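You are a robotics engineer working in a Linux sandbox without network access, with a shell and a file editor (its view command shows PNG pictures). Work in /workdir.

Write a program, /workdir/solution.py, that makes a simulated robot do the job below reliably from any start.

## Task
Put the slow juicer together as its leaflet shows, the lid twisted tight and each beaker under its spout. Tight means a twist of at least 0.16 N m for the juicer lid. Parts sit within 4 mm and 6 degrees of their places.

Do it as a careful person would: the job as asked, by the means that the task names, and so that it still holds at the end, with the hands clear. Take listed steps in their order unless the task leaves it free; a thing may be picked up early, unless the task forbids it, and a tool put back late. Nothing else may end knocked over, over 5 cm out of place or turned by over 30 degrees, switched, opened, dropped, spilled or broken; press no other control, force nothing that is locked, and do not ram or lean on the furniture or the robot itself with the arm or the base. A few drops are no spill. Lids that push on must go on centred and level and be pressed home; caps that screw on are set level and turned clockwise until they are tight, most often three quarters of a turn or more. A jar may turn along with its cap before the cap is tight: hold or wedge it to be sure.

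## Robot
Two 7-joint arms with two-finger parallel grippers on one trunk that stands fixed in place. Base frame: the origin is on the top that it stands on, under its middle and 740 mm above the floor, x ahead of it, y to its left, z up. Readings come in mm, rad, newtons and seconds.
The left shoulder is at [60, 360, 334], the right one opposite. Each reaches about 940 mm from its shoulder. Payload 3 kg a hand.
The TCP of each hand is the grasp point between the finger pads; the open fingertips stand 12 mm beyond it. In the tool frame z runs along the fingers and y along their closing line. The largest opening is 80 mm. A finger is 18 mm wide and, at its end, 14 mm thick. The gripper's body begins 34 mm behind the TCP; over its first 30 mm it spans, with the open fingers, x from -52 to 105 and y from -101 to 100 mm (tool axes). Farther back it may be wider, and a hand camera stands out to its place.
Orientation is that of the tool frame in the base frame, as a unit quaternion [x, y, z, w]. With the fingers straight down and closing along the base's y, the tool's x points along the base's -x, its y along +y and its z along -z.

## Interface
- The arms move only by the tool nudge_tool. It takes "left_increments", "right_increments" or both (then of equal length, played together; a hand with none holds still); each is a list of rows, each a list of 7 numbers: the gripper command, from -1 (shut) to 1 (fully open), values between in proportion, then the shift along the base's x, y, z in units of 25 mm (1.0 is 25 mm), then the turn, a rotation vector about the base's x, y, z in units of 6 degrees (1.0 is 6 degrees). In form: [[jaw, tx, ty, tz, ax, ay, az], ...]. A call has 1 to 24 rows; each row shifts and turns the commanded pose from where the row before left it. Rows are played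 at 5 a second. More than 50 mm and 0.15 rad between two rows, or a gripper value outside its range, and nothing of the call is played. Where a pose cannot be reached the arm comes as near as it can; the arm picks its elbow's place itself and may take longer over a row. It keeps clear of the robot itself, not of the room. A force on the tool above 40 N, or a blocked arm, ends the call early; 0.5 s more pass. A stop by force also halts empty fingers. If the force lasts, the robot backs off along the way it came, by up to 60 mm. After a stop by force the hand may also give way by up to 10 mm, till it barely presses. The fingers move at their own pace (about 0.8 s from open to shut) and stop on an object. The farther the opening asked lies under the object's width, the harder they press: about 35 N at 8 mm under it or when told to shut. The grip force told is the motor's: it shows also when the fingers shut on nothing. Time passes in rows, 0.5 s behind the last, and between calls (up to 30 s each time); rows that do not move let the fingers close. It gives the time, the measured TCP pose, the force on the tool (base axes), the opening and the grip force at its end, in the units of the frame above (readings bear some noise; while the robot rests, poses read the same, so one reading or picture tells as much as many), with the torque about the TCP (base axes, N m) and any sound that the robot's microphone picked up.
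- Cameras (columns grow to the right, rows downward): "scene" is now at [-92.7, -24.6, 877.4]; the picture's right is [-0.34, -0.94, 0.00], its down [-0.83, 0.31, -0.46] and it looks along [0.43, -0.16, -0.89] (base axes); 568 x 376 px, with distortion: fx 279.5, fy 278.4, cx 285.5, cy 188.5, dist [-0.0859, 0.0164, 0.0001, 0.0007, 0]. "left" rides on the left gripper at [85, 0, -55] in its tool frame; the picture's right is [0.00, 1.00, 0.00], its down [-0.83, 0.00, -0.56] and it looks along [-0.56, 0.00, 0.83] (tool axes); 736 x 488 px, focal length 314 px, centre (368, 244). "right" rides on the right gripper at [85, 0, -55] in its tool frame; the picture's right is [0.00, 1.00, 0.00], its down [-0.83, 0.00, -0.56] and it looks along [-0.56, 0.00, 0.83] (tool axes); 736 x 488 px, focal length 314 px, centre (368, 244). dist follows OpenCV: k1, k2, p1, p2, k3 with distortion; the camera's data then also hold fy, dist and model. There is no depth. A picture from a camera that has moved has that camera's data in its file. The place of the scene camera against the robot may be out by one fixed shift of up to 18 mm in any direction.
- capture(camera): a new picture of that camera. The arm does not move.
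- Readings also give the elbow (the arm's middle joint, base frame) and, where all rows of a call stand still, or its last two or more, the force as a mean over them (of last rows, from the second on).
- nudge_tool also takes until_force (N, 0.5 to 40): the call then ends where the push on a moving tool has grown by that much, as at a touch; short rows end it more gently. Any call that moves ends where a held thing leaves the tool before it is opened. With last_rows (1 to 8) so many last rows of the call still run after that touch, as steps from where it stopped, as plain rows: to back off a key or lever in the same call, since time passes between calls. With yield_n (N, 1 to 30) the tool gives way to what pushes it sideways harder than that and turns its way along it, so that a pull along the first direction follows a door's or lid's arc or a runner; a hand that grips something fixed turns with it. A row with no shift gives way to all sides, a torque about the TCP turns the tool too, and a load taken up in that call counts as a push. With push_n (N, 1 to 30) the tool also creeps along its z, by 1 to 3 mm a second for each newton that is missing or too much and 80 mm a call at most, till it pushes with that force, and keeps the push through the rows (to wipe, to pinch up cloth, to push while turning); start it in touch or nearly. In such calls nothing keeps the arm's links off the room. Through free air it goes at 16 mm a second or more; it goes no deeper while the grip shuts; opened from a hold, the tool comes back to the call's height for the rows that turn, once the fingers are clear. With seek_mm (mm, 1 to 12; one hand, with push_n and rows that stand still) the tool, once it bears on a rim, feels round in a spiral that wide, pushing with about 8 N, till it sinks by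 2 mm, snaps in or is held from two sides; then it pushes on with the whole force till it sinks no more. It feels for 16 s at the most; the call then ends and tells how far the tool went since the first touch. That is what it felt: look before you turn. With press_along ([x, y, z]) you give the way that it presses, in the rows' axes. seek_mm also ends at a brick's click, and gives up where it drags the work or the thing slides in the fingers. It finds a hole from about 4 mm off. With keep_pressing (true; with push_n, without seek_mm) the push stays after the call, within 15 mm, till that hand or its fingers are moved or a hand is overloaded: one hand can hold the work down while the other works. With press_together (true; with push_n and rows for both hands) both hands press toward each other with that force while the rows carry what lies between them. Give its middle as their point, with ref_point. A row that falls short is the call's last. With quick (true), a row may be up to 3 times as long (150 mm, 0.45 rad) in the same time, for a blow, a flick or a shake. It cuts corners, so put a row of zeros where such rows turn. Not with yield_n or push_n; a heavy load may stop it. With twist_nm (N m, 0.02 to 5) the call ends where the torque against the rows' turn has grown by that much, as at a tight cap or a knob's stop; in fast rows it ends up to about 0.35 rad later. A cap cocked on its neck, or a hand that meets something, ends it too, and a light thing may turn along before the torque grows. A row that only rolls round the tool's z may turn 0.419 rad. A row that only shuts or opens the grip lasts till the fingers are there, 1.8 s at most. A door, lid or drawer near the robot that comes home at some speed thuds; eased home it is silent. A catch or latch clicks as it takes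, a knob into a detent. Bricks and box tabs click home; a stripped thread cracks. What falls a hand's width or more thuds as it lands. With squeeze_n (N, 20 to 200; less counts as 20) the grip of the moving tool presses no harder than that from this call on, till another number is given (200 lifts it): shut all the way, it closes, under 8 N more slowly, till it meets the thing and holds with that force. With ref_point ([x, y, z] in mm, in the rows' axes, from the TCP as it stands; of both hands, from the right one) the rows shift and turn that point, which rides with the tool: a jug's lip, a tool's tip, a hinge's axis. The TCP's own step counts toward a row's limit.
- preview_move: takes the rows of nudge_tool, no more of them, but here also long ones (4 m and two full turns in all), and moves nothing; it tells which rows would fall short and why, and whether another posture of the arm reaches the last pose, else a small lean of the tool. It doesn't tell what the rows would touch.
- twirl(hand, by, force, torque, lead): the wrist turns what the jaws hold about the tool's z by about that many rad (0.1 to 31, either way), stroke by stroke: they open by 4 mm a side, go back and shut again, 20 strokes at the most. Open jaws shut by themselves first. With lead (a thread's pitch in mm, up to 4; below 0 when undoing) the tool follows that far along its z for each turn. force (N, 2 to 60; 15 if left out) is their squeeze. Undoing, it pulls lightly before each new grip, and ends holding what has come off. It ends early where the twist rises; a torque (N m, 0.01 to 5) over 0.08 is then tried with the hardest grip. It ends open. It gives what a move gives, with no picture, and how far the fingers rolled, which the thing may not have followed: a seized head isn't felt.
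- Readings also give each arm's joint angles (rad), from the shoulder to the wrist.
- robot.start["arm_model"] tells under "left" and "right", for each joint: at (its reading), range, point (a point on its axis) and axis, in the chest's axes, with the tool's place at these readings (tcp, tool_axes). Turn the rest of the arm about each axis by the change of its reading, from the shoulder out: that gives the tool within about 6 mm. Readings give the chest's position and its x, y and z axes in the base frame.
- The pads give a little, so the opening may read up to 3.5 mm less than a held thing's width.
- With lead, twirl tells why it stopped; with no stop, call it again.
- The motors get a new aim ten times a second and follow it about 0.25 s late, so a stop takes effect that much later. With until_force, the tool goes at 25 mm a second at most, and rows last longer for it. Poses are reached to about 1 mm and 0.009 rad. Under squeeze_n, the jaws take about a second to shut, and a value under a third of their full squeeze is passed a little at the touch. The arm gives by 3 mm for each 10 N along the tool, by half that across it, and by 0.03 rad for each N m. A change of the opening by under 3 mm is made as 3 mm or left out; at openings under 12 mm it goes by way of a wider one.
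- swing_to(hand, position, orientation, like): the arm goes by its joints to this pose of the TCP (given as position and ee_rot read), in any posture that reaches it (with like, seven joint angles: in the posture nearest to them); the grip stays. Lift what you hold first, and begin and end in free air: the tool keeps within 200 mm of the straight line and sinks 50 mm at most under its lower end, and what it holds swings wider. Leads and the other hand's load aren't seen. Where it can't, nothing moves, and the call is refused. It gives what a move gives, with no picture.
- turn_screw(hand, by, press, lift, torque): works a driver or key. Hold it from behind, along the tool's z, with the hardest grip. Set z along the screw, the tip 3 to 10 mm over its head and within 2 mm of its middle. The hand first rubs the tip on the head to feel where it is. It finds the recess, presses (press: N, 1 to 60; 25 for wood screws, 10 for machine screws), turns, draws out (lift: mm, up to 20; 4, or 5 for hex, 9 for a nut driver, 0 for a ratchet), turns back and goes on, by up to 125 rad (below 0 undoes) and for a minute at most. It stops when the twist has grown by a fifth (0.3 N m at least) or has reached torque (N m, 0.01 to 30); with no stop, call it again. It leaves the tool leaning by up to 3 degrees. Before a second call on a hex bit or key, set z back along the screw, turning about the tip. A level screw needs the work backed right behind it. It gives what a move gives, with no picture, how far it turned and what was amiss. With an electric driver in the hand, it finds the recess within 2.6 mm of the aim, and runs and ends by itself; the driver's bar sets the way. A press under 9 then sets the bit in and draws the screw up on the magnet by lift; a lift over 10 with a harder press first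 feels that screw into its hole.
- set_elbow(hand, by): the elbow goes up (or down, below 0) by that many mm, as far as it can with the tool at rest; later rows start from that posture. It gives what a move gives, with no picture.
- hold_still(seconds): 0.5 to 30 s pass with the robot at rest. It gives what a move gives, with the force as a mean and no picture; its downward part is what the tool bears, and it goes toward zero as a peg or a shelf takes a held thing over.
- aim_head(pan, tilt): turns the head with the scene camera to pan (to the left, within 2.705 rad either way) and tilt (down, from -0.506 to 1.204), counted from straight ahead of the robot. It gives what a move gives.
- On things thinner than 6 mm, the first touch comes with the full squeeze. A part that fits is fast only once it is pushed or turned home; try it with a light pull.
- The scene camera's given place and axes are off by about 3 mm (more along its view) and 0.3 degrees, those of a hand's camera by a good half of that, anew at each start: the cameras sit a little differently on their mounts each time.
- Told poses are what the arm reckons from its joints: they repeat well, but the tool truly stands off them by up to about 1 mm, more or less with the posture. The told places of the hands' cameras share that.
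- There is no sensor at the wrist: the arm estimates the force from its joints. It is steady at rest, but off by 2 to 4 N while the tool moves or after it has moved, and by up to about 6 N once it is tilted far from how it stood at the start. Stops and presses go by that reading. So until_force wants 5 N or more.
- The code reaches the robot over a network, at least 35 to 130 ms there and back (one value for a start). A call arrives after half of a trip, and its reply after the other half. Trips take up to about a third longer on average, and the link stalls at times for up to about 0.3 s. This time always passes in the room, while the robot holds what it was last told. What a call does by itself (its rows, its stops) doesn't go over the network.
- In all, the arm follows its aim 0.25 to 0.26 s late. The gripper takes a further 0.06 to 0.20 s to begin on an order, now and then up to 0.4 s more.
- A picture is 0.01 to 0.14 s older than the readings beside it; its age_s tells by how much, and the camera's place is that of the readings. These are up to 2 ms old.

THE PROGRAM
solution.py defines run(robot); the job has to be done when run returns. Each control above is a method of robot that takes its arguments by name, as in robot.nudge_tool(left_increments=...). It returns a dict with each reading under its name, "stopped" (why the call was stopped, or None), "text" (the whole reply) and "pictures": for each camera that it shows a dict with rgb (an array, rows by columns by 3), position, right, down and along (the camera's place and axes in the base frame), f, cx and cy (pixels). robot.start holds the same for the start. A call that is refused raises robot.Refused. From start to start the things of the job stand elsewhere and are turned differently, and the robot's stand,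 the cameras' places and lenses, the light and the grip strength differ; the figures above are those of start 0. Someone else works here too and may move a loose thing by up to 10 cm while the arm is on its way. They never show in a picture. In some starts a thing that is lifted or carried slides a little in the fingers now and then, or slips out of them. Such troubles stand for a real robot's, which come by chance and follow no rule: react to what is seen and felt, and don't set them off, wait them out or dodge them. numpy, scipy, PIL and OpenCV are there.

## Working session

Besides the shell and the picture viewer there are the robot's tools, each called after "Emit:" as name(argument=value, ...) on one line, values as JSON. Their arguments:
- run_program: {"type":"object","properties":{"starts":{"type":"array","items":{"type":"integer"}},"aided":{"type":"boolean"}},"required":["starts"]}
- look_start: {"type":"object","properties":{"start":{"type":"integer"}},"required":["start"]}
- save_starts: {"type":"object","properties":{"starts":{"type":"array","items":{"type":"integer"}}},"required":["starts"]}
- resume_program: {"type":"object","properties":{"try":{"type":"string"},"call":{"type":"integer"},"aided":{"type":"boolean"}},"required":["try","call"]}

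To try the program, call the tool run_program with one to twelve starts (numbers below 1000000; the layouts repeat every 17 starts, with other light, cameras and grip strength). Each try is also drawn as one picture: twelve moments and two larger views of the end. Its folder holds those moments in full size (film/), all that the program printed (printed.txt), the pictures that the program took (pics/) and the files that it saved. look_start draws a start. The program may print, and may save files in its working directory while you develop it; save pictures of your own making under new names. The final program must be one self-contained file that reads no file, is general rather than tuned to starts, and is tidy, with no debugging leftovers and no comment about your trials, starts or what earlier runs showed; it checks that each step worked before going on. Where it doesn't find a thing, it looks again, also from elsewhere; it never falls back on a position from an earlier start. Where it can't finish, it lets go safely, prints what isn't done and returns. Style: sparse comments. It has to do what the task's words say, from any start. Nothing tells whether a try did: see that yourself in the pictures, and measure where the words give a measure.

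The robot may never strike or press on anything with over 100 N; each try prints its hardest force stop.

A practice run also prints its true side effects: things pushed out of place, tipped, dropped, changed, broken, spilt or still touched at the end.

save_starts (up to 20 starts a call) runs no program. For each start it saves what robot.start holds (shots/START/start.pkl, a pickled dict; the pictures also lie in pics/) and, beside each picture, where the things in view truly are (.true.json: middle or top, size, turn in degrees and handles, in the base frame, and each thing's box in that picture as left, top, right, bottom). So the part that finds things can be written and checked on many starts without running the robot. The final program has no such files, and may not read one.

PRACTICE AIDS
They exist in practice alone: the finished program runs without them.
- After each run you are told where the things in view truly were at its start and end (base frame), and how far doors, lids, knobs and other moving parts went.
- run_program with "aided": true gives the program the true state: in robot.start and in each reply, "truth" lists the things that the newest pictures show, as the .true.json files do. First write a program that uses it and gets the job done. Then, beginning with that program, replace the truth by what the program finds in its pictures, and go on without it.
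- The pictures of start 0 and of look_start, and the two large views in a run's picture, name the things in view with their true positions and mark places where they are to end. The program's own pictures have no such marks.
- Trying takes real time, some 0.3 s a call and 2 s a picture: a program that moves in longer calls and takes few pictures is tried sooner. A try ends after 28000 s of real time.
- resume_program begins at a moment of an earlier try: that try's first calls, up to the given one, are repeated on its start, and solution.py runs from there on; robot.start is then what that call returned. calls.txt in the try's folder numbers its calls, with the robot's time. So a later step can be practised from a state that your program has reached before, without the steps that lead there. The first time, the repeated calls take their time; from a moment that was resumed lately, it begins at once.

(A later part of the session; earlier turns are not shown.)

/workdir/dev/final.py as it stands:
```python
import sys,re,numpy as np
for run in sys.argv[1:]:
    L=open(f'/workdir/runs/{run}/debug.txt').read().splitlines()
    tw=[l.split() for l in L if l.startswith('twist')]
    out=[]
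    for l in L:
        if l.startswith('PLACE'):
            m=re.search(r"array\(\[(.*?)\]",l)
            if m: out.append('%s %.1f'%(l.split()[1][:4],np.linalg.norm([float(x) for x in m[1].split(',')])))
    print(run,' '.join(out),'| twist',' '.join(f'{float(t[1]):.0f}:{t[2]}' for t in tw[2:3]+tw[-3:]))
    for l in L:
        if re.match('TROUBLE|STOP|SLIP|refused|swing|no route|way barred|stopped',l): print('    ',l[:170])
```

```bash
cd /workdir && cat src/d_rig.py src/e_plan.py
```

```text
# ---------------------------------------------------------------- moving

NOTHING = np.zeros((0, 4))
UPRIGHT_STRETCH = 45.0
# Swings stay above every loose part, wherever it may have been moved to.
BLANKET = (300.0, 0.0, 3000.0, 100.0)


class Rig:
    """The robot's controls, with planning round what is known of the room."""

    def __init__(self, robot, parts):
        self.robot, self.parts = robot, parts
        self.state = robot.start
        self.room = Room()
        self.jaw = {hand: 80.0 for hand in HANDS}
        self.load = {hand: NOTHING for hand in HANDS}
        self.aim = {hand: self.pose(hand) for hand in HANDS}
        self.failed = []
        self.random = np.random.default_rng(0)

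    def read(self, hand, name):
        return np.array(self.state[f"{hand}_{name}"], float)

    def pose(self, hand):
        return Pose(self.read(hand, "position"), Rotation.from_quat(self.read(hand, "ee_rot")).as_matrix())

    def joints(self, hand):
        return self.read(hand, "joint angles")

    def call(self, control, **arguments):
        reply = getattr(self.robot, control)(**arguments)
        if "left_position" in reply:
            self.state = reply
            debug_stop(control, arguments, reply)
        return reply

    def rows(self, hand, start, goal, step, turn_step=0.14):
        shift, turn = goal.position - start.position, vector_of(goal.axes @ start.axes.T)
        count = int(max(1, np.ceil(norm(shift) / step), np.ceil(norm(turn) / turn_step)))
        return [[float(v) for v in (self.jaw[hand] / 40 - 1, *(shift / count / 25), *(turn / count / (6 * DEG)))]] * count

    def in_reach(self, hand, *goals):
        """Whether the robot can move the tool straight from one pose to the next."""
        rows = [row for a, b in zip((self.aim[hand], *goals), goals) for row in self.rows(hand, a, b, 25)]
        return f"{hand} hand would fall short" not in self.robot.preview_move(**{f"{hand}_increments": rows[:24]})

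    def glide(self, hand, goal, step=40.0, turn_step=0.14, **options):
        """Moves the tool in a straight line. Returns why it stopped early, or None."""
        rows = self.rows(hand, self.aim[hand], goal, step, turn_step)
        for done in range(0, len(rows), 24):
            stopped = self.call("nudge_tool", **{f"{hand}_increments": rows[done:done + 24]}, **options)["stopped"]
            if stopped:
                break
        now = self.pose(hand)
        astray = norm(now.position - goal.position) > 6 or norm(vector_of(now.axes @ goal.axes.T)) > 0.05
        self.aim[hand] = now if stopped or astray or "push_n" in options else goal
        return stopped

    def lift(self, hand, by, **options):
        return self.glide(hand, self.aim[hand].raised(by), **options)

    def set_jaws(self, hand, opening, squeeze=200):
        self.jaw[hand] = float(np.clip(opening, 0, 80))
        self.glide(hand, self.aim[hand], squeeze_n=squeeze)
        return float(self.read(hand, "opening"))

    def posts(self, parts):
        return [post for part in parts if part.pose for post in part.standing_posts()]

    def free(self, hand, q):
        """Free distance of postures on a swing."""
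        tips = np.vstack([finger_spheres(self.read(hand, "opening")), self.load[hand]])
        posts = [BLANKET] + [post for post in self.posts(self.parts) if post[3] > BLANKET[3]]
        gap = clearance(self.room, hand, q, self.joints(other_hand(hand)), tips, posts)
        return np.where(joint_room(q) > 0.015, gap, -100.0)

    def passable(self, hand, a, b):
        """Whether a plain swing of the joints from a to b is clear and stays near the straight line."""
        t = np.linspace(0, 1, int(np.abs(b - a).max() / 0.05) + 3)[:, None]
        q = a + t * (b - a)
        origins, axes = frames(hand, q)
        tcp = origins[:, 7]
        if norm(tcp - tcp[0] - t * (tcp[-1] - tcp[0])).max() > 170 or tcp[:, 2].min() < min(tcp[[0, -1], 2]) - 35:
            return False
        if axes[:, 7, 2, 2].max() > max(-0.4, axes[[0, -1], 7, 2, 2].max() + 0.15):
            return False
        gap = self.free(hand, q)
        ramp = 30 * np.abs(b - a).max()
        needed = np.minimum(20, np.minimum(gap[0] - 2 + ramp * t[:, 0], gap[-1] - 2 + ramp * (1 - t[:, 0])))
        return bool((gap >= needed).all())

    def route(self, hand, start, goal):
        """Postures to swing through, found with two growing trees."""
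        if self.passable(hand, start, goal):
            return [goal]
        trees = [[[start]], [[goal]]]
        for attempt in range(900):
            start_or_goal = (start, goal)[attempt % 2]
            between = start + self.random.random() * (goal - start) if attempt % 3 else start_or_goal
            q = between + self.random.random() * 0.7 * (PARKED - between) + self.random.normal(0, 0.1 + attempt / 800, 7)
            if self.free(hand, q[None])[0] < 21:
                continue
            joined = []
            for tree in trees:
                near = sorted(tree, key=lambda path: norm(path[-1] - q) + 0.5 * len(path))[:3]
                path = next((path for path in near if self.passable(hand, path[-1], q)), None)
                if path:
                    tree.append(path + [q])
                    joined.append(path)
            if len(joined) == 2:
                return joined[0][1:] + [q] + joined[1][::-1]
        return None

    def swing(self, hand, start, goal, longest=1.4):
        """Swings along one leg of a route, in pieces so short that the robot seeks no way of its own."""
        tool, middle = tool_pose(hand, goal), (start + goal) / 2
        length = max(np.abs(goal - start).max(), norm(vector_of(tool.axes @ tool_pose(hand, start).axes.T)))
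        if length > min(longest, 0.5 if min(start[5], goal[5]) < 0.35 else np.inf):
            return self.swing(hand, start, middle, longest) and self.swing(hand, middle, goal, longest)
        try:
            reply = self.call("swing_to", hand=hand, position=tool.position.tolist(), like=goal.tolist(),
                              orientation=Rotation.from_matrix(tool.axes).as_quat().tolist())
        except self.robot.Refused:
            debug("refused", hand, start, goal, tool.position)
            return length > 0.2 and self.swing(hand, start, goal, length * 0.7)
        self.aim[hand] = self.pose(hand) if reply["stopped"] else tool
        if reply["stopped"]:
            debug("swing stopped", hand, start.tolist(), goal.tolist(), self.joints(hand).tolist())
            raise Trouble(f"a swing of the {hand} arm {reply['stopped']}")
        if posture_gap(hand, self.joints(hand), goal) > 25:
            debug("posture differs", hand, goal, self.joints(hand))
        return posture_gap(hand, self.joints(hand), goal) < 50

    def travel(self, hand, goal):
        """Goes to a posture. Returns whether the arm got there."""
        for _ in range(3):
            route = self.route(hand, self.joints(hand), goal)
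            if route is None:
                debug("no route", hand, self.joints(hand), goal)
                return False
            if all(self.swing(hand, self.joints(hand), q) for q in route):
                return True
        return False

    def comfortable(self, hand, tool):
        """The free postures for a tool pose, the most comfortable first."""
        q = postures(hand, tool)
        q = q[joint_room(q) > 0.05]
        if len(q):
            q = q[self.free(hand, q) > 15]
        return q[np.argsort(awkwardness(hand, q) + 0.1 * norm(q - self.joints(hand)))] if len(q) else q

    def reach(self, hand, tool):
        return any(self.travel(hand, q) for q in self.comfortable(hand, tool)[:2])

    def enter(self, way):
        """Goes to the top of a way down. Returns whether the way can be taken from there."""
        if self.travel(way.hand, way.top) and self.in_reach(way.hand, way.tool.raised(UPRIGHT_STRETCH), way.tool.raised(-3)):
            return True
        debug("way barred", way.hand, way.tool.position)
        self.failed.append(way)
        return False

    def distrust(self, hand, tool):
        """How often a way to about this tool pose has failed."""
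        return sum(way.hand == hand and apart(way.tool, tool) < 25 and norm(vector_of(way.tool.axes @ tool.axes.T)) < 0.45
                   for way in self.failed)

    def rise_clear(self, hand):
        """Raises a hand straight up, till it and its load are over what stands round them."""
        tool = self.pose(hand)
        lowest = min([tool.position[2] - 15, *(tool.point(self.load[hand][:, :3])[:, 2] - self.load[hand][:, 3])])
        tops = [top for x, y, radius, top in self.posts(self.parts) if norm(tool.position[:2] - (x, y)) < radius + 110]
        rise = max(tops + [BLANKET[3]]) + 25 - lowest
        if rise > 10:
            self.lift(hand, rise, step=15)

    def park(self, hand):
        """Takes an arm to its rest; where no swing leads there, from higher up and with the tool more upright."""
        for _ in range(3):
            if posture_gap(hand, self.joints(hand), PARKED) < 50 or self.travel(hand, PARKED):
                return
            tool = self.pose(hand).raised(50)
            self.glide(hand, Pose(tool.position, turn_of(0.3 * np.cross(UP, tool.axes[:, 2])) @ tool.axes), until_force=10)
        raise Trouble(f"the {hand} arm found no way to its rest")


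# ---------------------------------------------------------------- choosing how to take and set down a part

CARRY_HEIGHT = 140.0
YAWS = np.arange(24) * 15 * DEG
# How far the hand must be able to roll clockwise over the seat, and how far it had better.
ROLLS = {"auger": (80 * DEG, 80 * DEG), "lid": (70 * DEG, 230 * DEG)}
# Leans of the hand against a lying part's axis; with the last three it can only be moved, not stood up.
LYING_TILTS = np.array([-45, -52, -38, 62, -70, -88, 88]) * DEG


@dataclass
class Way:
    """A way down to a tool pose from a posture at its top, which lies at offset from it; the last stretch is upright."""
    hand: str
    tool: Pose
    offset: np.ndarray
    top: np.ndarray
    cost: float


@dataclass
class Grasp:
    grip: Grip
    tool: Pose                  # in the part's frame


@dataclass
class Plan:
    """How to take a part, and where on the table to put it if not in its seat."""
    grasp: Grasp
    take: Way
    spot: Pose = None
    stands_it_up: bool = False


def grasps(part, grip, tilt):
    """A leaning hand keeps its lower fingertip corner as high as an upright one has its tips, and near the middle."""
    for yaw in np.pi * (tilt > 0) + np.array([0, 14, -14, 28, -28]) * DEG if part.lying else YAWS:
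        axes = tool_frame(yaw, tilt)
        corner = axes @ (-9 * np.sign(tilt), 0, 12)
        middle = axes @ (-3 * np.sign(tilt), 0, 7)
        for side in (1, -1) if grip.radius else (0,):
            tool = Pose(at_height(side * grip.radius * axes[:, 1] - middle, grip.height - 12 - corner[2]), axes)
            if not part.lying:
                yield Grasp(grip, tool)
            elif (placed_spheres(part.lying @ tool, finger_spheres(grip.opening()))[:, 2:] @ (1, -1)).min() > 3:
                yield Grasp(grip, part.lying @ tool)


def part_spheres(part):
    """Spheres round a part, in its frame."""
    radius = min(part.radius, 22.0)
    angles = np.arange(12) * np.pi / 6
    heights = np.linspace(radius * 0.7, max(part.height - radius * 0.7, radius * 0.7), 2)
    ring = part.radius - radius
    return np.array([(ring * np.cos(a), ring * np.sin(a), z, radius + 2) for a in angles for z in heights])


def roll_room(rig, hand, q, posts):
    """How far the last joint can roll the tool clockwise from each posture."""
    angles = np.arange(0, 250, 20) * DEG
    rolled = (q[:, None] + angles[:, None] * np.eye(7)[6] * MIRROR[hand][1]).reshape(-1, 7)
    clear = (joint_room(rolled) > 0.08) & (clearance(rig.room, hand, rolled, PARKED, NOTHING, posts) > 5)
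    return angles[np.cumprod(clear.reshape(len(q), -1), 1).sum(1).clip(1) - 1]


def way_down(rig, hand, tool, rise, tips, touched, roll=None, slanted=False):
    """The best way down to a tool pose, or None. The tips may come near the touched parts."""
    q = postures(hand, tool, 40)
    q = q[joint_room(q) > 0.06]
    if not len(q):
        return None
    near = [part for part in rig.parts if part.pose and norm((part.pose.position - tool.position)[:2]) < 450]
    posts = rig.posts(part for part in near if part not in touched), rig.posts(touched)
    cost = awkwardness(hand, q) + 3 * rig.distrust(hand, tool)
    best = np.argsort(cost)[:40]
    gap = clearance(rig.room, hand, q[best], PARKED, tips[0], *posts)
    q, cost = q[best][gap > 2], (cost[best] + np.clip(20 - gap, 0, None) / 10)[gap > 2]
    if roll and len(q):
        room = roll_room(rig, hand, q, posts[0])
        q, cost = q[room >= roll[0]], (cost + np.clip(roll[1] - room, 0, None))[room >= roll[0]]
    if not len(q):
        return None
    best = np.argsort(cost)[:12]
    lower = follow(hand, q[best], UPRIGHT_STRETCH * UP, 2)
    # Close to a shoulder there may be no way straight up.
    outward = min(((tool.position - SHOULDER * m) * (1, 1, 0) for m in MIRROR.values()), key=norm)
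    slants = [(0, 0)] + ([(100, 0), (130, 0.9), (130, -0.9)] if slanted and norm(outward) < 340 else [])
    for length, turn in slants:
        offset = rise * UP + length * rot(2, turn) @ outward / norm(outward)
        path = np.concatenate([lower, follow(hand, lower[-1], offset - UPRIGHT_STRETCH * UP, 4)])
        gaps = clearance(rig.room, hand, path.reshape(-1, 7), PARKED, tips[int(length > 0)], *posts).reshape(6, -1)
        slack, jump = joint_room(path).min(0), np.abs(np.diff(path, axis=0)).max((0, 2))
        total = (cost[best] + np.clip(25 - gaps.min(0), 0, None) / 10 + np.clip(0.2 - slack, 0, None) * 10
                 + np.clip(jump - 0.15, 0, None) * 6 + length / 200)
        total[(gaps.min(0) < 2) | (gaps[-1] < 6) | (slack < 0.04) | (jump > 0.5)] = np.inf
        if np.isfinite(total.min()):
            return Way(hand, tool, offset, path[-1, total.argmin()], total.min())
    return None


def best_first(pairs):
    return sorted((pair for pair in pairs if pair[1]), key=lambda pair: pair[1].cost)


def ways_to_take(rig, part, pose, hand, grip, tilt):
    """(grasp, way) for each clear way to take a part that stands at the pose."""
    under = [other for other in rig.parts if other.pose and pose.position[2] > 4 and apart(other.pose, pose) < 260
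             and post_gap(pose.position[None], np.zeros(1), other.standing_posts()) < 60]
    rise = max([CARRY_HEIGHT] + [post[3] + 35 for post in rig.posts(other for other in under if other is not part)])
    rise, fingers, ways = max(rise - pose.position[2], 70), finger_spheres(grip.opening()), []
    for grasp in grasps(part, grip, tilt):
        loaded = np.vstack([fingers, placed_spheres(grasp.tool.inverse, part_spheres(part))])
        ways.append((grasp, way_down(rig, hand, pose @ grasp.tool, rise, (fingers, loaded), [part] + under, slanted=True)))
    return best_first(ways)


def ways_to_seat(rig, part, hand, grasp, seat, stack):
    """(part's pose, way) for each clear way to bring a held part to its seat."""
    touched = [other for other in stack if not any(part.seat[:2]) or other.seat[:2] == part.seat[:2]]
    rise = max(other.pose.position[2] + other.height for other in stack) + 35 - seat.position[2]
    poses = [seat @ upright((0, 0, 0), yaw) for yaw in (np.arange(0, 6.2, part.period) if part.period else YAWS)]
    tips = [finger_spheres(grasp.grip.opening(releasing=True))]
    return best_first((pose, way_down(rig, hand, pose @ grasp.tool, rise, tips, touched, ROLLS.get(part.name)))
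                      for pose in poses)


def ways_to_table(rig, hand, grasp, spot):
    poses = [spot @ upright((0, 0, 0), yaw) for yaw in YAWS]
    tips = [finger_spheres(grasp.grip.opening(releasing=True))]
    return best_first((pose, way_down(rig, hand, pose @ grasp.tool, CARRY_HEIGHT, tips, [])) for pose in poses)


def direct_plan(rig, part, pose, seat, stack):
    """The best plan that brings a part from a pose to its seat in one grip, and its cost."""
    best, least = None, np.inf
    for tilt in np.array(part.grips[0].tilts) * DEG:
        for hand in HANDS:
            if least < 2.5 + 5 * abs(tilt):
                continue
            for grasp, take in ways_to_take(rig, part, pose, hand, part.grips[0], tilt)[:20 if part.period else 1]:
                for _, put in ways_to_seat(rig, part, hand, grasp, seat, stack)[:1]:
                    cost = take.cost + put.cost + 5 * abs(tilt)
                    if cost < least:
                        best, least = Plan(grasp, take), cost
    return best, least


def open_spots(rig, part):
    """Free places on the table, the roomy ones that both hands reach first."""
    spots = flat_grid((180, rig.room.side + 120), (rig.room.front - 120, rig.room.edge - 80), 30, 10).reshape(-1, 1, 3)
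    radius = np.array([part.radius])
    posts = rig.posts(other for other in rig.parts if other is not part)
    room = np.minimum(post_gap(spots, radius, posts), rig.room.gap(spots, radius))
    spots, worth = spots[:, 0] * (1, 1, 0), np.minimum(room, 70) - norm(spots[:, 0, :2] - (380, 0)) / 8
    chosen = []
    for i in np.argsort(-worth):
        if room[i] > 22 and all(norm(spots[i] - other) > 90 for other in chosen):
            chosen.append(spots[i])
    return chosen


def plan_move(rig, part, seat, stack):
    """A plan that seats the part, or else one that brings it to a better spot on the table."""
    best, least = direct_plan(rig, part, part.pose, seat, stack)
    if least < 8:
        return best
    takes = [(way.cost + 4 * abs(tilt) + 0.5 * i, grasp, way) for hand in HANDS for i, grip in enumerate(part.grips)
             for tilt in np.array(grip.tilts) * DEG
             for grasp, way in ways_to_take(rig, part, part.pose, hand, grip, tilt)[:1]]
    pose, part.pose = part.pose, None
    try:
        for spot in open_spots(rig, part)[:6] if takes else ():
            for cost, grasp, take in sorted(takes, key=lambda entry: entry[0])[:3]:
                for there, put in ways_to_table(rig, take.hand, grasp, Pose(spot))[:1]:
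                    if cost + put.cost + 1 < least:
                        total = cost + put.cost + direct_plan(rig, part, there, seat, stack)[1]
                        best, least = min((best, least), (Plan(grasp, take, there), total), key=lambda pair: pair[1])
            if best and best.spot:
                break
    finally:
        part.pose = pose
    return best


def plan_raising(rig, part):
    """A plan that stands a lying part up on an open spot, or else one that lays it there."""
    takes = best_first(pair for hand in HANDS for tilt in LYING_TILTS
                       for pair in ways_to_take(rig, part, part.pose, hand, part.grips[0], tilt))
    spots = open_spots(rig, part)[:6]
    for stands in (True, False):
        for grasp, take in takes:
            held = Grasp(grasp.grip, part.lying.inverse @ grasp.tool) if stands else grasp
            if held.tool.axes[2, 2] < -0.4:
                for spot in spots:
                    if any(put.cost < 6 for _, put in ways_to_table(rig, take.hand, held, Pose(spot))):
                        return Plan(grasp, take, Pose(spot), stands)
    return None
```

Emit:
run_program(starts=[29,30,31,32,33,35], aided=true)

```text
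start 29: the program ran to its end; ended at 250 s after 159 calls; force stops 0; side effects: none; picture: runs/048_start29/film.png
truly, at the start (base frame, mm): juicer base middle [381.0, -190.0, 67.0], turned -97.0 degrees; juice beaker middle [429.0, 297.0, 38.0], turned -62.0 degrees; foam strainer middle [112.0, 210.0, 12.0], turned -1.0 degrees; pulp beaker middle [317.0, 355.0, 40.0], turned -62.0 degrees; shaft seal middle [217.0, -44.0, 5.0], turned 10.0 degrees; wiper cage middle [293.0, 119.0, 29.0], turned -88.0 degrees; pusher middle [256.0, -580.0, 41.0], turned 94.0 degrees; sieve cone middle [164.0, -213.0, 35.0], turned -53.0 degrees; auger middle [275.0, -476.0, 37.0], turned 105.0 degrees; juicing bowl middle [437.0, 113.0, 25.0], turned -92.0 degrees; hopper middle [551.0, -589.0, 18.0], turned 156.0 degrees; juicer lid middle [409.0, -439.0, 46.0], turned 162.0 degrees; juicer leaflet middle [626.0, 76.0, 133.0], turned -88.0 degrees
truly, at the end (base frame, mm): juicer base middle [381.0, -190.0, 67.0], turned -97.0 degrees; juice beaker middle [369.0, -292.0, 45.0], turned 67.0 degrees; foam strainer middle [112.0, 210.0, 12.0], turned -1.0 degrees; pulp beaker middle [494.0, -118.0, 31.0], turned -74.0 degrees; shaft seal middle [217.0, -44.0, 5.0], turned 10.0 degrees; wiper cage middle [293.0, 119.0, 29.0], turned -88.0 degrees; pusher middle [256.0, -580.0, 41.0], turned 94.0 degrees; sieve cone middle [164.0, -213.0, 35.0], turned -53.0 degrees; auger middle [275.0, -476.0, 37.0], turned 105.0 degrees; juicing bowl middle [437.0, 113.0, 25.0], turned -92.0 degrees; hopper middle [551.0, -589.0, 18.0], turned 156.0 degrees; juicer lid middle [409.0, -439.0, 46.0], turned 162.0 degrees
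pulp: a swing of the right arm stopped (right hand): the held thing left the tool; the commanded pose is now the measured one
pulp: it slipped out of the fingers
pulp: no grip on it is clear
pulp: no grip on it is clear
pulp: no grip on it is clear
pulp: no grip on it is clear
pulp: no grip on it is clear
stopped: the pulp could not be put in its place
not in place: pulp, strainer, bowl, seal, cage, sieve, auger, lid, hopper, pusher

start 30: the program ran to its end; ended at 696 s after 478 calls; force stops 0; side effects: none; picture: runs/048_start30/film.png
truly, at the start (base frame, mm): juicer base middle [321.0, -223.0, 67.0], turned -2.0 degrees; juice beaker middle [313.0, 26.0, 38.0], turned -117.0 degrees; foam strainer middle [173.0, 229.0, 12.0], turned -22.0 degrees; pulp beaker middle [244.0, 341.0, 40.0], turned 13.0 degrees; shaft seal middle [296.0, 181.0, 5.0], turned 177.0 degrees; wiper cage middle [147.0, -41.0, 29.0], turned 148.0 degrees; sieve cone middle [201.0, -391.0, 35.0], turned 143.0 degrees; juicing bowl middle [440.0, 90.0, 25.0], turned -90.0 degrees; hopper middle [466.0, -634.0, 18.0], turned 135.0 degrees; juicer lid middle [518.0, -436.0, 46.0], turned 59.0 degrees; juicer leaflet middle [627.0, 99.0, 133.0], turned -89.0 degrees
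truly, at the end (base frame, mm): juicer base middle [321.0, -223.0, 67.0], turned -2.0 degrees; juice beaker middle [423.0, -227.0, 45.0], turned -89.0 degrees; foam strainer middle [424.0, -227.0, 79.0], turned 21.0 degrees; pulp beaker middle [218.0, -220.0, 47.0], turned 42.0 degrees; shaft seal middle [322.0, -224.0, 109.0], turned 147.0 degrees; wiper cage middle [321.0, -224.0, 133.0], turned 179.0 degrees; pusher middle [320.0, -223.0, 231.0], turned -177.0 degrees; sieve cone middle [321.0, -224.0, 139.0], turned 130.0 degrees; auger middle [321.0, -223.0, 151.0], turned 58.0 degrees; juicing bowl middle [320.0, -216.0, 125.0], turned -3.0 degrees; hopper middle [320.0, -224.0, 234.0], turned -121.0 degrees; juicer lid middle [320.0, -224.0, 186.0], turned -20.0 degrees
the juicer is assembled

start 31: the program ran to its end; ended at 619 s after 448 calls; force stops 0; side effects: none; picture: runs/048_start31/film.png
truly, at the start (base frame, mm): juicer base middle [366.0, 23.0, 67.0], turned -89.0 degrees; juice beaker middle [374.0, 451.0, 38.0], turned 155.0 degrees; foam strainer middle [154.0, 236.0, 12.0], turned 22.0 degrees; pulp beaker middle [264.0, 487.0, 40.0], turned -5.0 degrees; shaft seal middle [224.0, -84.0, 5.0], turned 47.0 degrees; wiper cage middle [304.0, 313.0, 29.0], turned 88.0 degrees; pusher middle [465.0, -421.0, 41.0], turned 24.0 degrees; sieve cone middle [168.0, 57.0, 35.0], turned 47.0 degrees; auger middle [189.0, -217.0, 37.0], turned -130.0 degrees; juicing bowl middle [440.0, 290.0, 25.0], turned -90.0 degrees; hopper middle [277.0, -419.0, 18.0], turned -72.0 degrees; juicer lid middle [475.0, -246.0, 46.0], turned 77.0 degrees; juicer leaflet middle [628.0, 278.0, 133.0], turned -89.0 degrees
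truly, at the end (base frame, mm): juicer base middle [366.0, 23.0, 67.0], turned -89.0 degrees; juice beaker middle [367.0, -79.0, 45.0], turned -129.0 degrees; foam strainer middle [367.0, -80.0, 79.0], turned -23.0 degrees; pulp beaker middle [363.0, 126.0, 47.0], turned 41.0 degrees; wiper cage middle [366.0, 22.0, 133.0], turned 92.0 degrees; pusher middle [366.0, 24.0, 231.0], turned 23.0 degrees; sieve cone middle [366.0, 23.0, 139.0], turned -42.0 degrees; auger middle [366.0, 24.0, 151.0], turned -150.0 degrees; juicing bowl middle [374.0, 24.0, 125.0], turned -91.0 degrees; hopper middle [365.0, 24.0, 234.0], turned 15.0 degrees; juicer lid middle [366.0, 24.0, 186.0], turned 31.0 degrees
the juicer is assembled

start 32: the program ran to its end; ended at 730 s after 523 calls; force stops 0; side effects: none; picture: runs/048_start32/film.png
truly, at the start (base frame, mm): juicer base middle [411.0, -170.0, 67.0], turned -100.0 degrees; juice beaker middle [451.0, 267.0, 38.0], turned -1.0 degrees; foam strainer middle [166.0, 102.0, 12.0], turned -179.0 degrees; pulp beaker middle [349.0, 260.0, 40.0], turned 122.0 degrees; shaft seal middle [130.0, -53.0, 5.0], turned -174.0 degrees; wiper cage middle [142.0, 203.0, 29.0], turned 87.0 degrees; pusher middle [394.0, -682.0, 41.0], turned 1.0 degrees; sieve cone middle [290.0, -447.0, 35.0], turned -163.0 degrees; auger middle [139.0, -158.0, 37.0], turned -73.0 degrees; juicing bowl middle [401.0, 99.0, 25.0], turned -92.0 degrees; hopper middle [606.0, -520.0, 18.0], turned 73.0 degrees; juicer lid middle [466.0, -467.0, 46.0], turned -180.0 degrees; juicer leaflet middle [636.0, 85.0, 133.0], turned -90.0 degrees
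truly, at the end (base frame, mm): juicer base middle [411.0, -170.0, 67.0], turned -100.0 degrees; juice beaker middle [393.0, -271.0, 45.0], turned 94.0 degrees; foam strainer middle [393.0, -272.0, 79.0], turned 109.0 degrees; pulp beaker middle [429.0, -70.0, 47.0], turned -113.0 degrees; shaft seal middle [411.0, -170.0, 109.0], turned -20.0 degrees; wiper cage middle [413.0, -168.0, 133.0], turned 79.0 degrees; pusher middle [412.0, -169.0, 231.0], turned 156.0 degrees; sieve cone middle [413.0, -169.0, 139.0], turned 162.0 degrees; auger middle [411.0, -170.0, 151.0], turned -101.0 degrees; juicing bowl middle [420.0, -171.0, 125.0], turned -102.0 degrees; hopper middle [412.0, -168.0, 234.0], turned 104.0 degrees; juicer lid middle [412.0, -169.0, 186.0], turned -177.0 degrees
strainer: a swing of the right arm stopped (right hand): the held thing left the tool; the commanded pose is now the measured one
strainer: it slipped out of the fingers
sieve: it does not sit right
sieve: it has been moved
the juicer is assembled

start 33: the program ran to its end; ended at 925 s after 633 calls; force stops 0; side effects: none; picture: runs/048_start33/film.png
truly, at the start (base frame, mm): juicer base middle [423.0, -76.0, 67.0], turned -94.0 degrees; juice beaker middle [255.0, 364.0, 38.0], turned 57.0 degrees; foam strainer middle [70.0, 227.0, 12.0], turned 15.0 degrees; pulp beaker middle [388.0, 442.0, 40.0], turned -26.0 degrees; shaft seal middle [185.0, -112.0, 5.0], turned 10.0 degrees; wiper cage middle [190.0, 156.0, 29.0], turned -106.0 degrees; pusher middle [208.0, -308.0, 41.0], turned 22.0 degrees; sieve cone middle [179.0, -9.0, 35.0], turned -169.0 degrees; auger middle [320.0, -308.0, 37.0], turned 156.0 degrees; juicing bowl middle [407.0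, 217.0, 25.0], turned -93.0 degrees; juicer lid middle [467.0, -374.0, 46.0], turned 17.0 degrees; juicer leaflet middle [636.0, 185.0, 133.0], turned -90.0 degrees
truly, at the end (base frame, mm): juicer base middle [423.0, -76.0, 67.0], turned -94.0 degrees; juice beaker middle [416.0, -178.0, 45.0], turned -6.0 degrees; foam strainer middle [416.0, -178.0, 79.0], turned -58.0 degrees; pulp beaker middle [429.0, 25.0, 47.0], turned -106.0 degrees; shaft seal middle [422.0, -76.0, 109.0], turned 157.0 degrees; wiper cage middle [424.0, -74.0, 133.0], turned -83.0 degrees; pusher middle [422.0, -76.0, 231.0], turned 16.0 degrees; sieve cone middle [424.0, -75.0, 139.0], turned -143.0 degrees; auger middle [423.0, -76.0, 151.0], turned 141.0 degrees; juicing bowl middle [432.0, -75.0, 125.0], turned -95.0 degrees; hopper middle [424.0, -75.0, 234.0], turned 41.0 degrees; juicer lid middle [424.0, -75.0, 186.0], turned -18.0 degrees
cage: it does not sit right
cage: it does not sit right
cage: it does not sit right
the juicer is assembled

start 35: the program ran to its end; ended at 630 s after 453 calls; force stops 0; side effects: none; picture: runs/048_start35/film.png
truly, at the start (base frame, mm): juicer base middle [336.0, 35.0, 67.0], turned -177.0 degrees; juice beaker middle [460.0, 499.0, 38.0], turned -50.0 degrees; foam strainer middle [264.0, 245.0, 12.0], turned 75.0 degrees; pulp beaker middle [215.0, 583.0, 40.0], turned -58.0 degrees; shaft seal middle [124.0, 174.0, 5.0], turned -101.0 degrees; wiper cage middle [201.0, 438.0, 29.0], turned -106.0 degrees; pusher middle [385.0, -345.0, 41.0], turned -126.0 degrees; sieve cone middle [256.0, -202.0, 35.0], turned 150.0 degrees; auger middle [292.0, -328.0, 37.0], turned 6.0 degrees; juicing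 bowl middle [405.0, 254.0, 25.0], turned -85.0 degrees; hopper middle [526.0, -327.0, 18.0], turned -26.0 degrees; juicer lid middle [502.0, -180.0, 46.0], turned -92.0 degrees; juicer leaflet middle [625.0, 322.0, 133.0], turned -88.0 degrees
truly, at the end (base frame, mm): juicer base middle [336.0, 35.0, 67.0], turned -177.0 degrees; juice beaker middle [234.0, 31.0, 45.0], turned -46.0 degrees; foam strainer middle [234.0, 31.0, 79.0], turned -57.0 degrees; pulp beaker middle [438.0, 40.0, 47.0], turned -81.0 degrees; wiper cage middle [336.0, 36.0, 133.0], turned -178.0 degrees; pusher middle [336.0, 35.0, 231.0], turned -138.0 degrees; sieve cone middle [337.0, 37.0, 139.0], turned -164.0 degrees; auger middle [336.0, 35.0, 151.0], turned 63.0 degrees; juicing bowl middle [337.0, 28.0, 125.0], turned -179.0 degrees; hopper middle [336.0, 36.0, 234.0], turned 142.0 degrees; juicer lid middle [337.0, 36.0, 186.0], turned -151.0 degrees
pulp: it has been moved
the juicer is assembled
```

View /workdir/runs/048_start29/film.png

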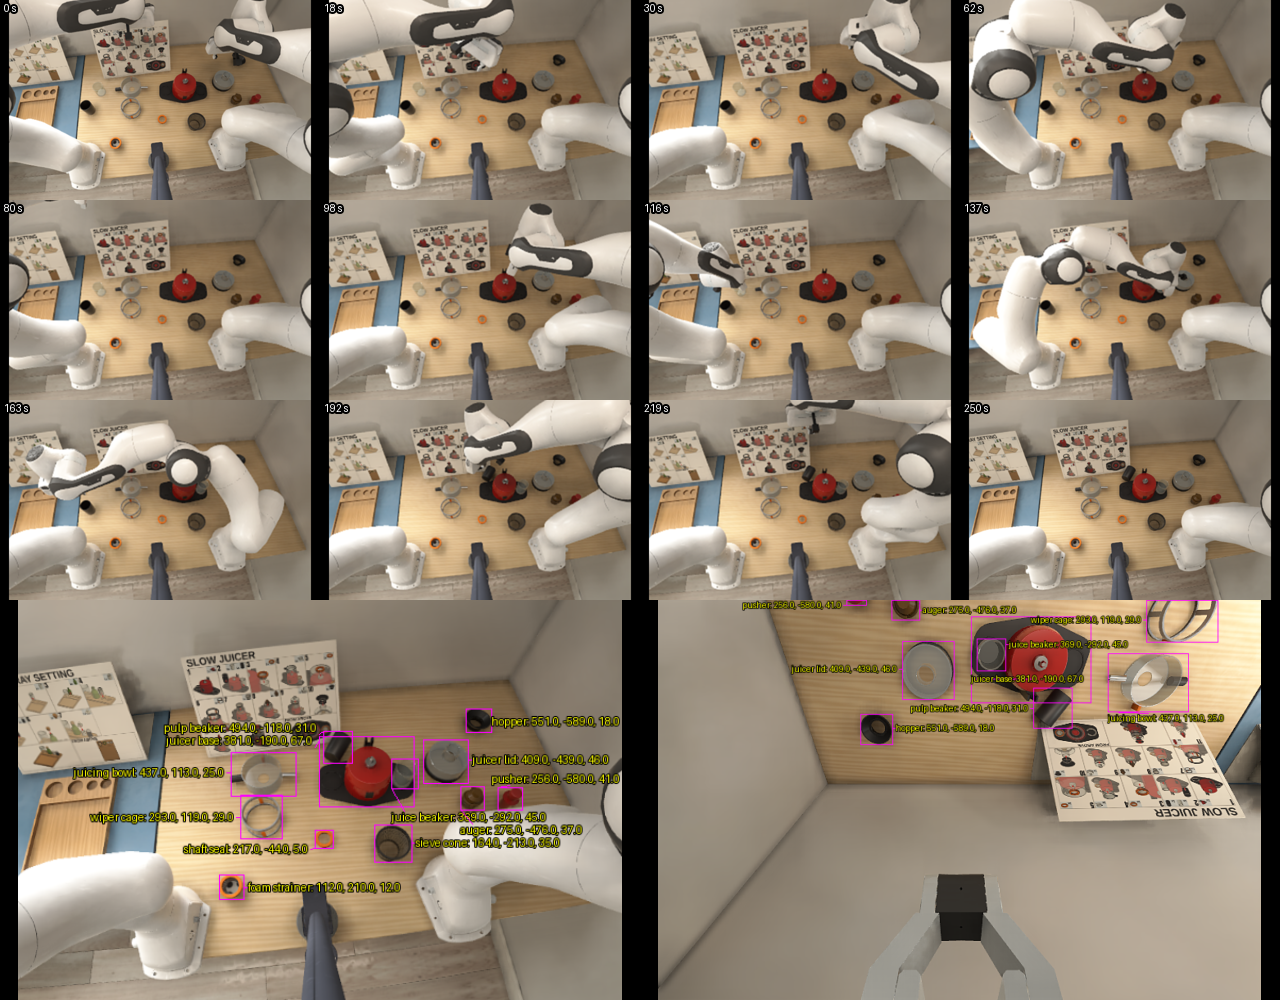

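```bash
cd /workdir && cat runs/048_start29/debug.txt | cut -c1-220 | tail -90; ls runs/048_start29 runs/048_start29/pics | head -80; python dev/final.py 048_start30 048_start31 048_start32 048_start33 048_start35
```

```text
  10 survey hopper err [-0.1  1.6 -0. ]
  10 survey base err [-0.5  0.6  0. ] yaw 0.3
  10 survey lid err [-0.6  1.7 -0. ]
  10 survey seal err [-0.   0.5 -0.5]
  10 survey cage err [-0.3  1.3  0. ] yaw -0.1
  10 survey bowl err [-0.6  0.8  0. ] yaw -0.32
  10 survey pusher err [ 0.4  1.8 -0. ]
  10 survey pulp err [ 0.6  0.3 -0. ]
  10 survey sieve err [-0.2  0.4 -0. ]
  10 survey strainer err [ 0.4  0.2 -0. ]
  10 survey auger err [-0.   1.7  0. ]
  10 survey juice err [-1.1  0.7 -0. ]
  11 spot base err [0.4 0.3 0. ] yaw 0.47 0.84
  12 spot base err [-0.  -0.2  0. ] yaw 0.14 0.8
  13 spot base err [-0.   0.4  0. ] yaw 0.24 0.79
  14 spot base err [0.2 0.7 0. ] yaw 0.63 0.79
  14 calibrated base err [0.  0.3 0. ] yaw 0.39 4 [-0.8  2.2 -0.5 -0.1 -0.  -0. ]
  15 spot base err [-0.9  0.   0. ] yaw 0.38 0.89
  16 spot base err [-1.2  0.5  0. ] yaw 0.3 0.85
  17 spot base err [-0.9 -0.4  0. ] yaw 0.49 0.82
  18 spot base err [-0.3 -0.5  0. ] yaw 0.13 0.85
  18 calibrated base err [-0.9 -0.1  0. ] yaw 0.4 4 [-0.6 -0.6  2.6 -0.1  0.2 -0.3]
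PLAN juice left 0 0.0 0.42 [  0.   0. 140.] None 102.5
  19 spot juice err [-0.   0.7 -0. ] 0.53
  20 spot juice err [ 0.2  0.9 -0. ] 0.52
  21 stands juice err [ 0.2  0.8 -0. ] 0.38
closed across 58.5 57.2
  22 hold juice err [ 1.2  0.9 -1. ] 0.4 [ 0.6 -0.1 -0.8]
  23 hold juice err [ 0.4  0.4 -0.4] 0.48 [1.3 0.8 0.4]
  23 stays base err [-0.7 -0.1  0. ] yaw 0.42 0.75 0.41 True
  24 hold juice err [-0.3  0.9 -0.4] 0.6 [-0.3 -0.2 -0. ]
base hardly shows
lowered juice [ 0.1 -0.2 -0.4] [1.4 0.3 6.2] False
  25 stays base err [-0.5 -0.2  0. ] yaw 0.42 0.54 0.34 True
  25 seated juice err [-0.3 -0.3  0. ] 0.64
PLACE juice [0.8 0.  0. ] 0.0 0.0 off ('truly', array([0.7, 0.5, 0. ]), 164.0)
PLAN pulp right 0 0.0 1.26 [  0.   0. 140.] None 145.4
  26 spot pulp err [-1.3  0.2 -0. ] 0.64
  27 spot pulp err [-0.8 -0.2 -0. ] 0.8
  28 stands pulp err [-1.3 -0.2 -0. ] 0.76
closed across 58.5 58.9
  29 hold pulp err [-2.   0.2 -0.1] 0.72 [-0.4 -0.6  0.1]
STOP swing_to {'hand': 'right', 'position': [391.8717086175364, -88.2703611223227, 235.25925657832835], 'like': [-1.1194458217996897, 0.7949144691780928, 1.8401351777309192, 2.5163186228933854, -0.8888600303172659, 1.095
swing stopped right [-0.18522291089984483, 0.8924572345890465, 1.3310675888654595, 1.8246593114466927, -0.7899300151586329, 1.191624532165608, -2.4431291402970428] [-1.1194458217996897, 0.7949144691780928, 1.840135177730
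TROUBLE pulp a swing of the right arm stopped (right hand): the held thing left the tool; the commanded pose is now the measured one
SLIP pulp 40.3 0.1 [392.3 -88.4 169. ] ('truly', array([ 16.8, 103.4, -16. ]), 23.0)
TROUBLE pulp it slipped out of the fingers
  31 seated pulp err [-104.5   30.4   16. ] tilt 85 0.33
  31 seated pulp err [-103.5   21.    20.3] tilt 85 lean 7.31 0.31
  32 seated pulp err [-108.9   23.5   16. ] tilt 85 0.15
  32 seated pulp err [-104.2   33.3   14.9] tilt 85 lean 14.19 0.2
offer pulp True [ 493.  -116.9    0. ] -33.73 0.68
  34 found pulp err [-1.   1.1  9. ] yaw 40.27 tilt 85 True
TROUBLE pulp no grip on it is clear
offer pulp True [ 492.7 -116.8    0. ] -34.09 0.6
  36 found pulp err [-1.3  1.2  9. ] yaw 39.91 tilt 85 True
TROUBLE pulp no grip on it is clear
offer pulp True [ 492.4 -116.7    0. ] -34.02 0.62
  38 found pulp err [-1.6  1.3  9. ] yaw 39.98 tilt 85 True
TROUBLE pulp no grip on it is clear
offer pulp True [ 492.5 -116.5    0. ] -34.02 0.62
  40 found pulp err [-1.5  1.5  9. ] yaw 39.98 tilt 85 True
TROUBLE pulp no grip on it is clear
offer pulp True [ 492.6 -116.7    0. ] -34.0 0.62
  42 found pulp err [-1.4  1.3  9. ] yaw 40.0 tilt 85 True
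TROUBLE pulp no grip on it is clear
runs/048_start29:
calls.txt
debug.txt
film
film.png
looks.pkl
pics
printed.txt
solution.py

runs/048_start29/pics:
000_left.json
000_left.png
000_right.json
000_right.png
000_scene.json
000_scene.png
003_left.json
003_left.png
006_left.json
006_left.png
009_left.json
009_left.png
013_left.json
013_left.png
017_left.json
017_left.png
020_right.json
020_right.png
023_right.json
023_right.png
026_right.json
026_right.png
030_right.json
030_right.png
034_right.json
034_right.png
039_left.json
039_left.png
042_left.json
042_left.png
046_left.json
046_left.png
055_left.json
055_left.png
064_right.json
064_right.png
067_right.json
067_right.png
071_right.json
071_right.png
077_right.json
077_right.png
084_left.json
084_left.png
087_left.json
087_left.png
089_left.json
089_left.png
094_left.json
094_left.png
101_left.json
101_left.png
103_left.json
103_left.png
112_left.json
112_left.png
128_right.json
128_right.png
130_right.json
130_right.png
132_right.json
132_right.png
137_right.json
137_right.png
140_right.json
140_right.png
148_right.json
148_right.png
152_right.json
048_start30 juic 1.4 pulp 1.2 stra 1.2 bowl 1.4 seal 1.1 cage 0.0 siev 1.0 auge 0.0 lid 1.4 hopp 1.4 push 1.0 | twist 60:0.06 180:0.27 188:0.33 196:0.86
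048_start31 juic 0.8 pulp 1.6 stra 1.3 bowl 0.7 seal 1.1 cage 0.0 siev 1.0 auge 1.0 lid 1.0 hopp 1.4 push 1.0 | twist 60:0.18 180:0.31 188:0.69 196:0.79
048_start32 juic 1.3 pulp 0.6 stra 1.6 bowl 0.8 seal 0.5 cage 2.2 siev 2.2 siev 2.0 auge 0.0 lid 1.4 hopp 2.2 push 1.4 | twist 60:0.06 180:0.34 188:0.71 196:0.59
     STOP swing_to {'hand': 'right', 'position': [423.2093390949962, -147.4568426964977, 561.6544408359089], 'like': [0.1414234098684831, -0.5378521560479093, 0.31093137577688
     swing stopped right [0.284, 0.108, 1.047, 2.484, -0.164, 0.611, 0.157] [0.1414234098684831, -0.5378521560479093, 0.31093137577688823, 2.0294066462127027, 0.06967389224148
     TROUBLE strainer a swing of the right arm stopped (right hand): the held thing left the tool; the commanded pose is now the measured one
     SLIP strainer 36.7 0.1 [ 429.7 -145.3  533.1] ('truly', array([-282.4,   78.9,  -43. ]), -1.0)
     TROUBLE strainer it slipped out of the fingers
     STOP nudge_tool {} [[0.03499999999999992, 0.0, 0.0, 0.9499983635157113, 0.0, 0.0, 0.0]] stopped in row 4 (left hand): the held thing left the tool; the commanded pose is 
     TROUBLE sieve it does not sit right
     TROUBLE sieve it has been moved
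048_start33 juic 0.2 pulp 1.4 stra 0.2 bowl 0.7 seal 0.5 cage 3.2 cage 2.2 cage 3.6 cage 0.0 siev 0.0 auge 0.0 lid 1.4 hopp 1.4 push 1.0 | twist 60:0.12 180:0.25 188:0.73 196:0.63
     TROUBLE cage it does not sit right
     TROUBLE cage it does not sit right
     TROUBLE cage it does not sit right
048_start35 juic 1.3 pulp 0.3 stra 1.3 bowl 0.5 seal 1.1 cage 1.0 siev 1.0 auge 0.0 lid 2.0 hopp 2.2 push 0.0 | twist 60:0.0 180:0.28 188:0.48 196:0.1
     TROUBLE pulp it has been moved
```

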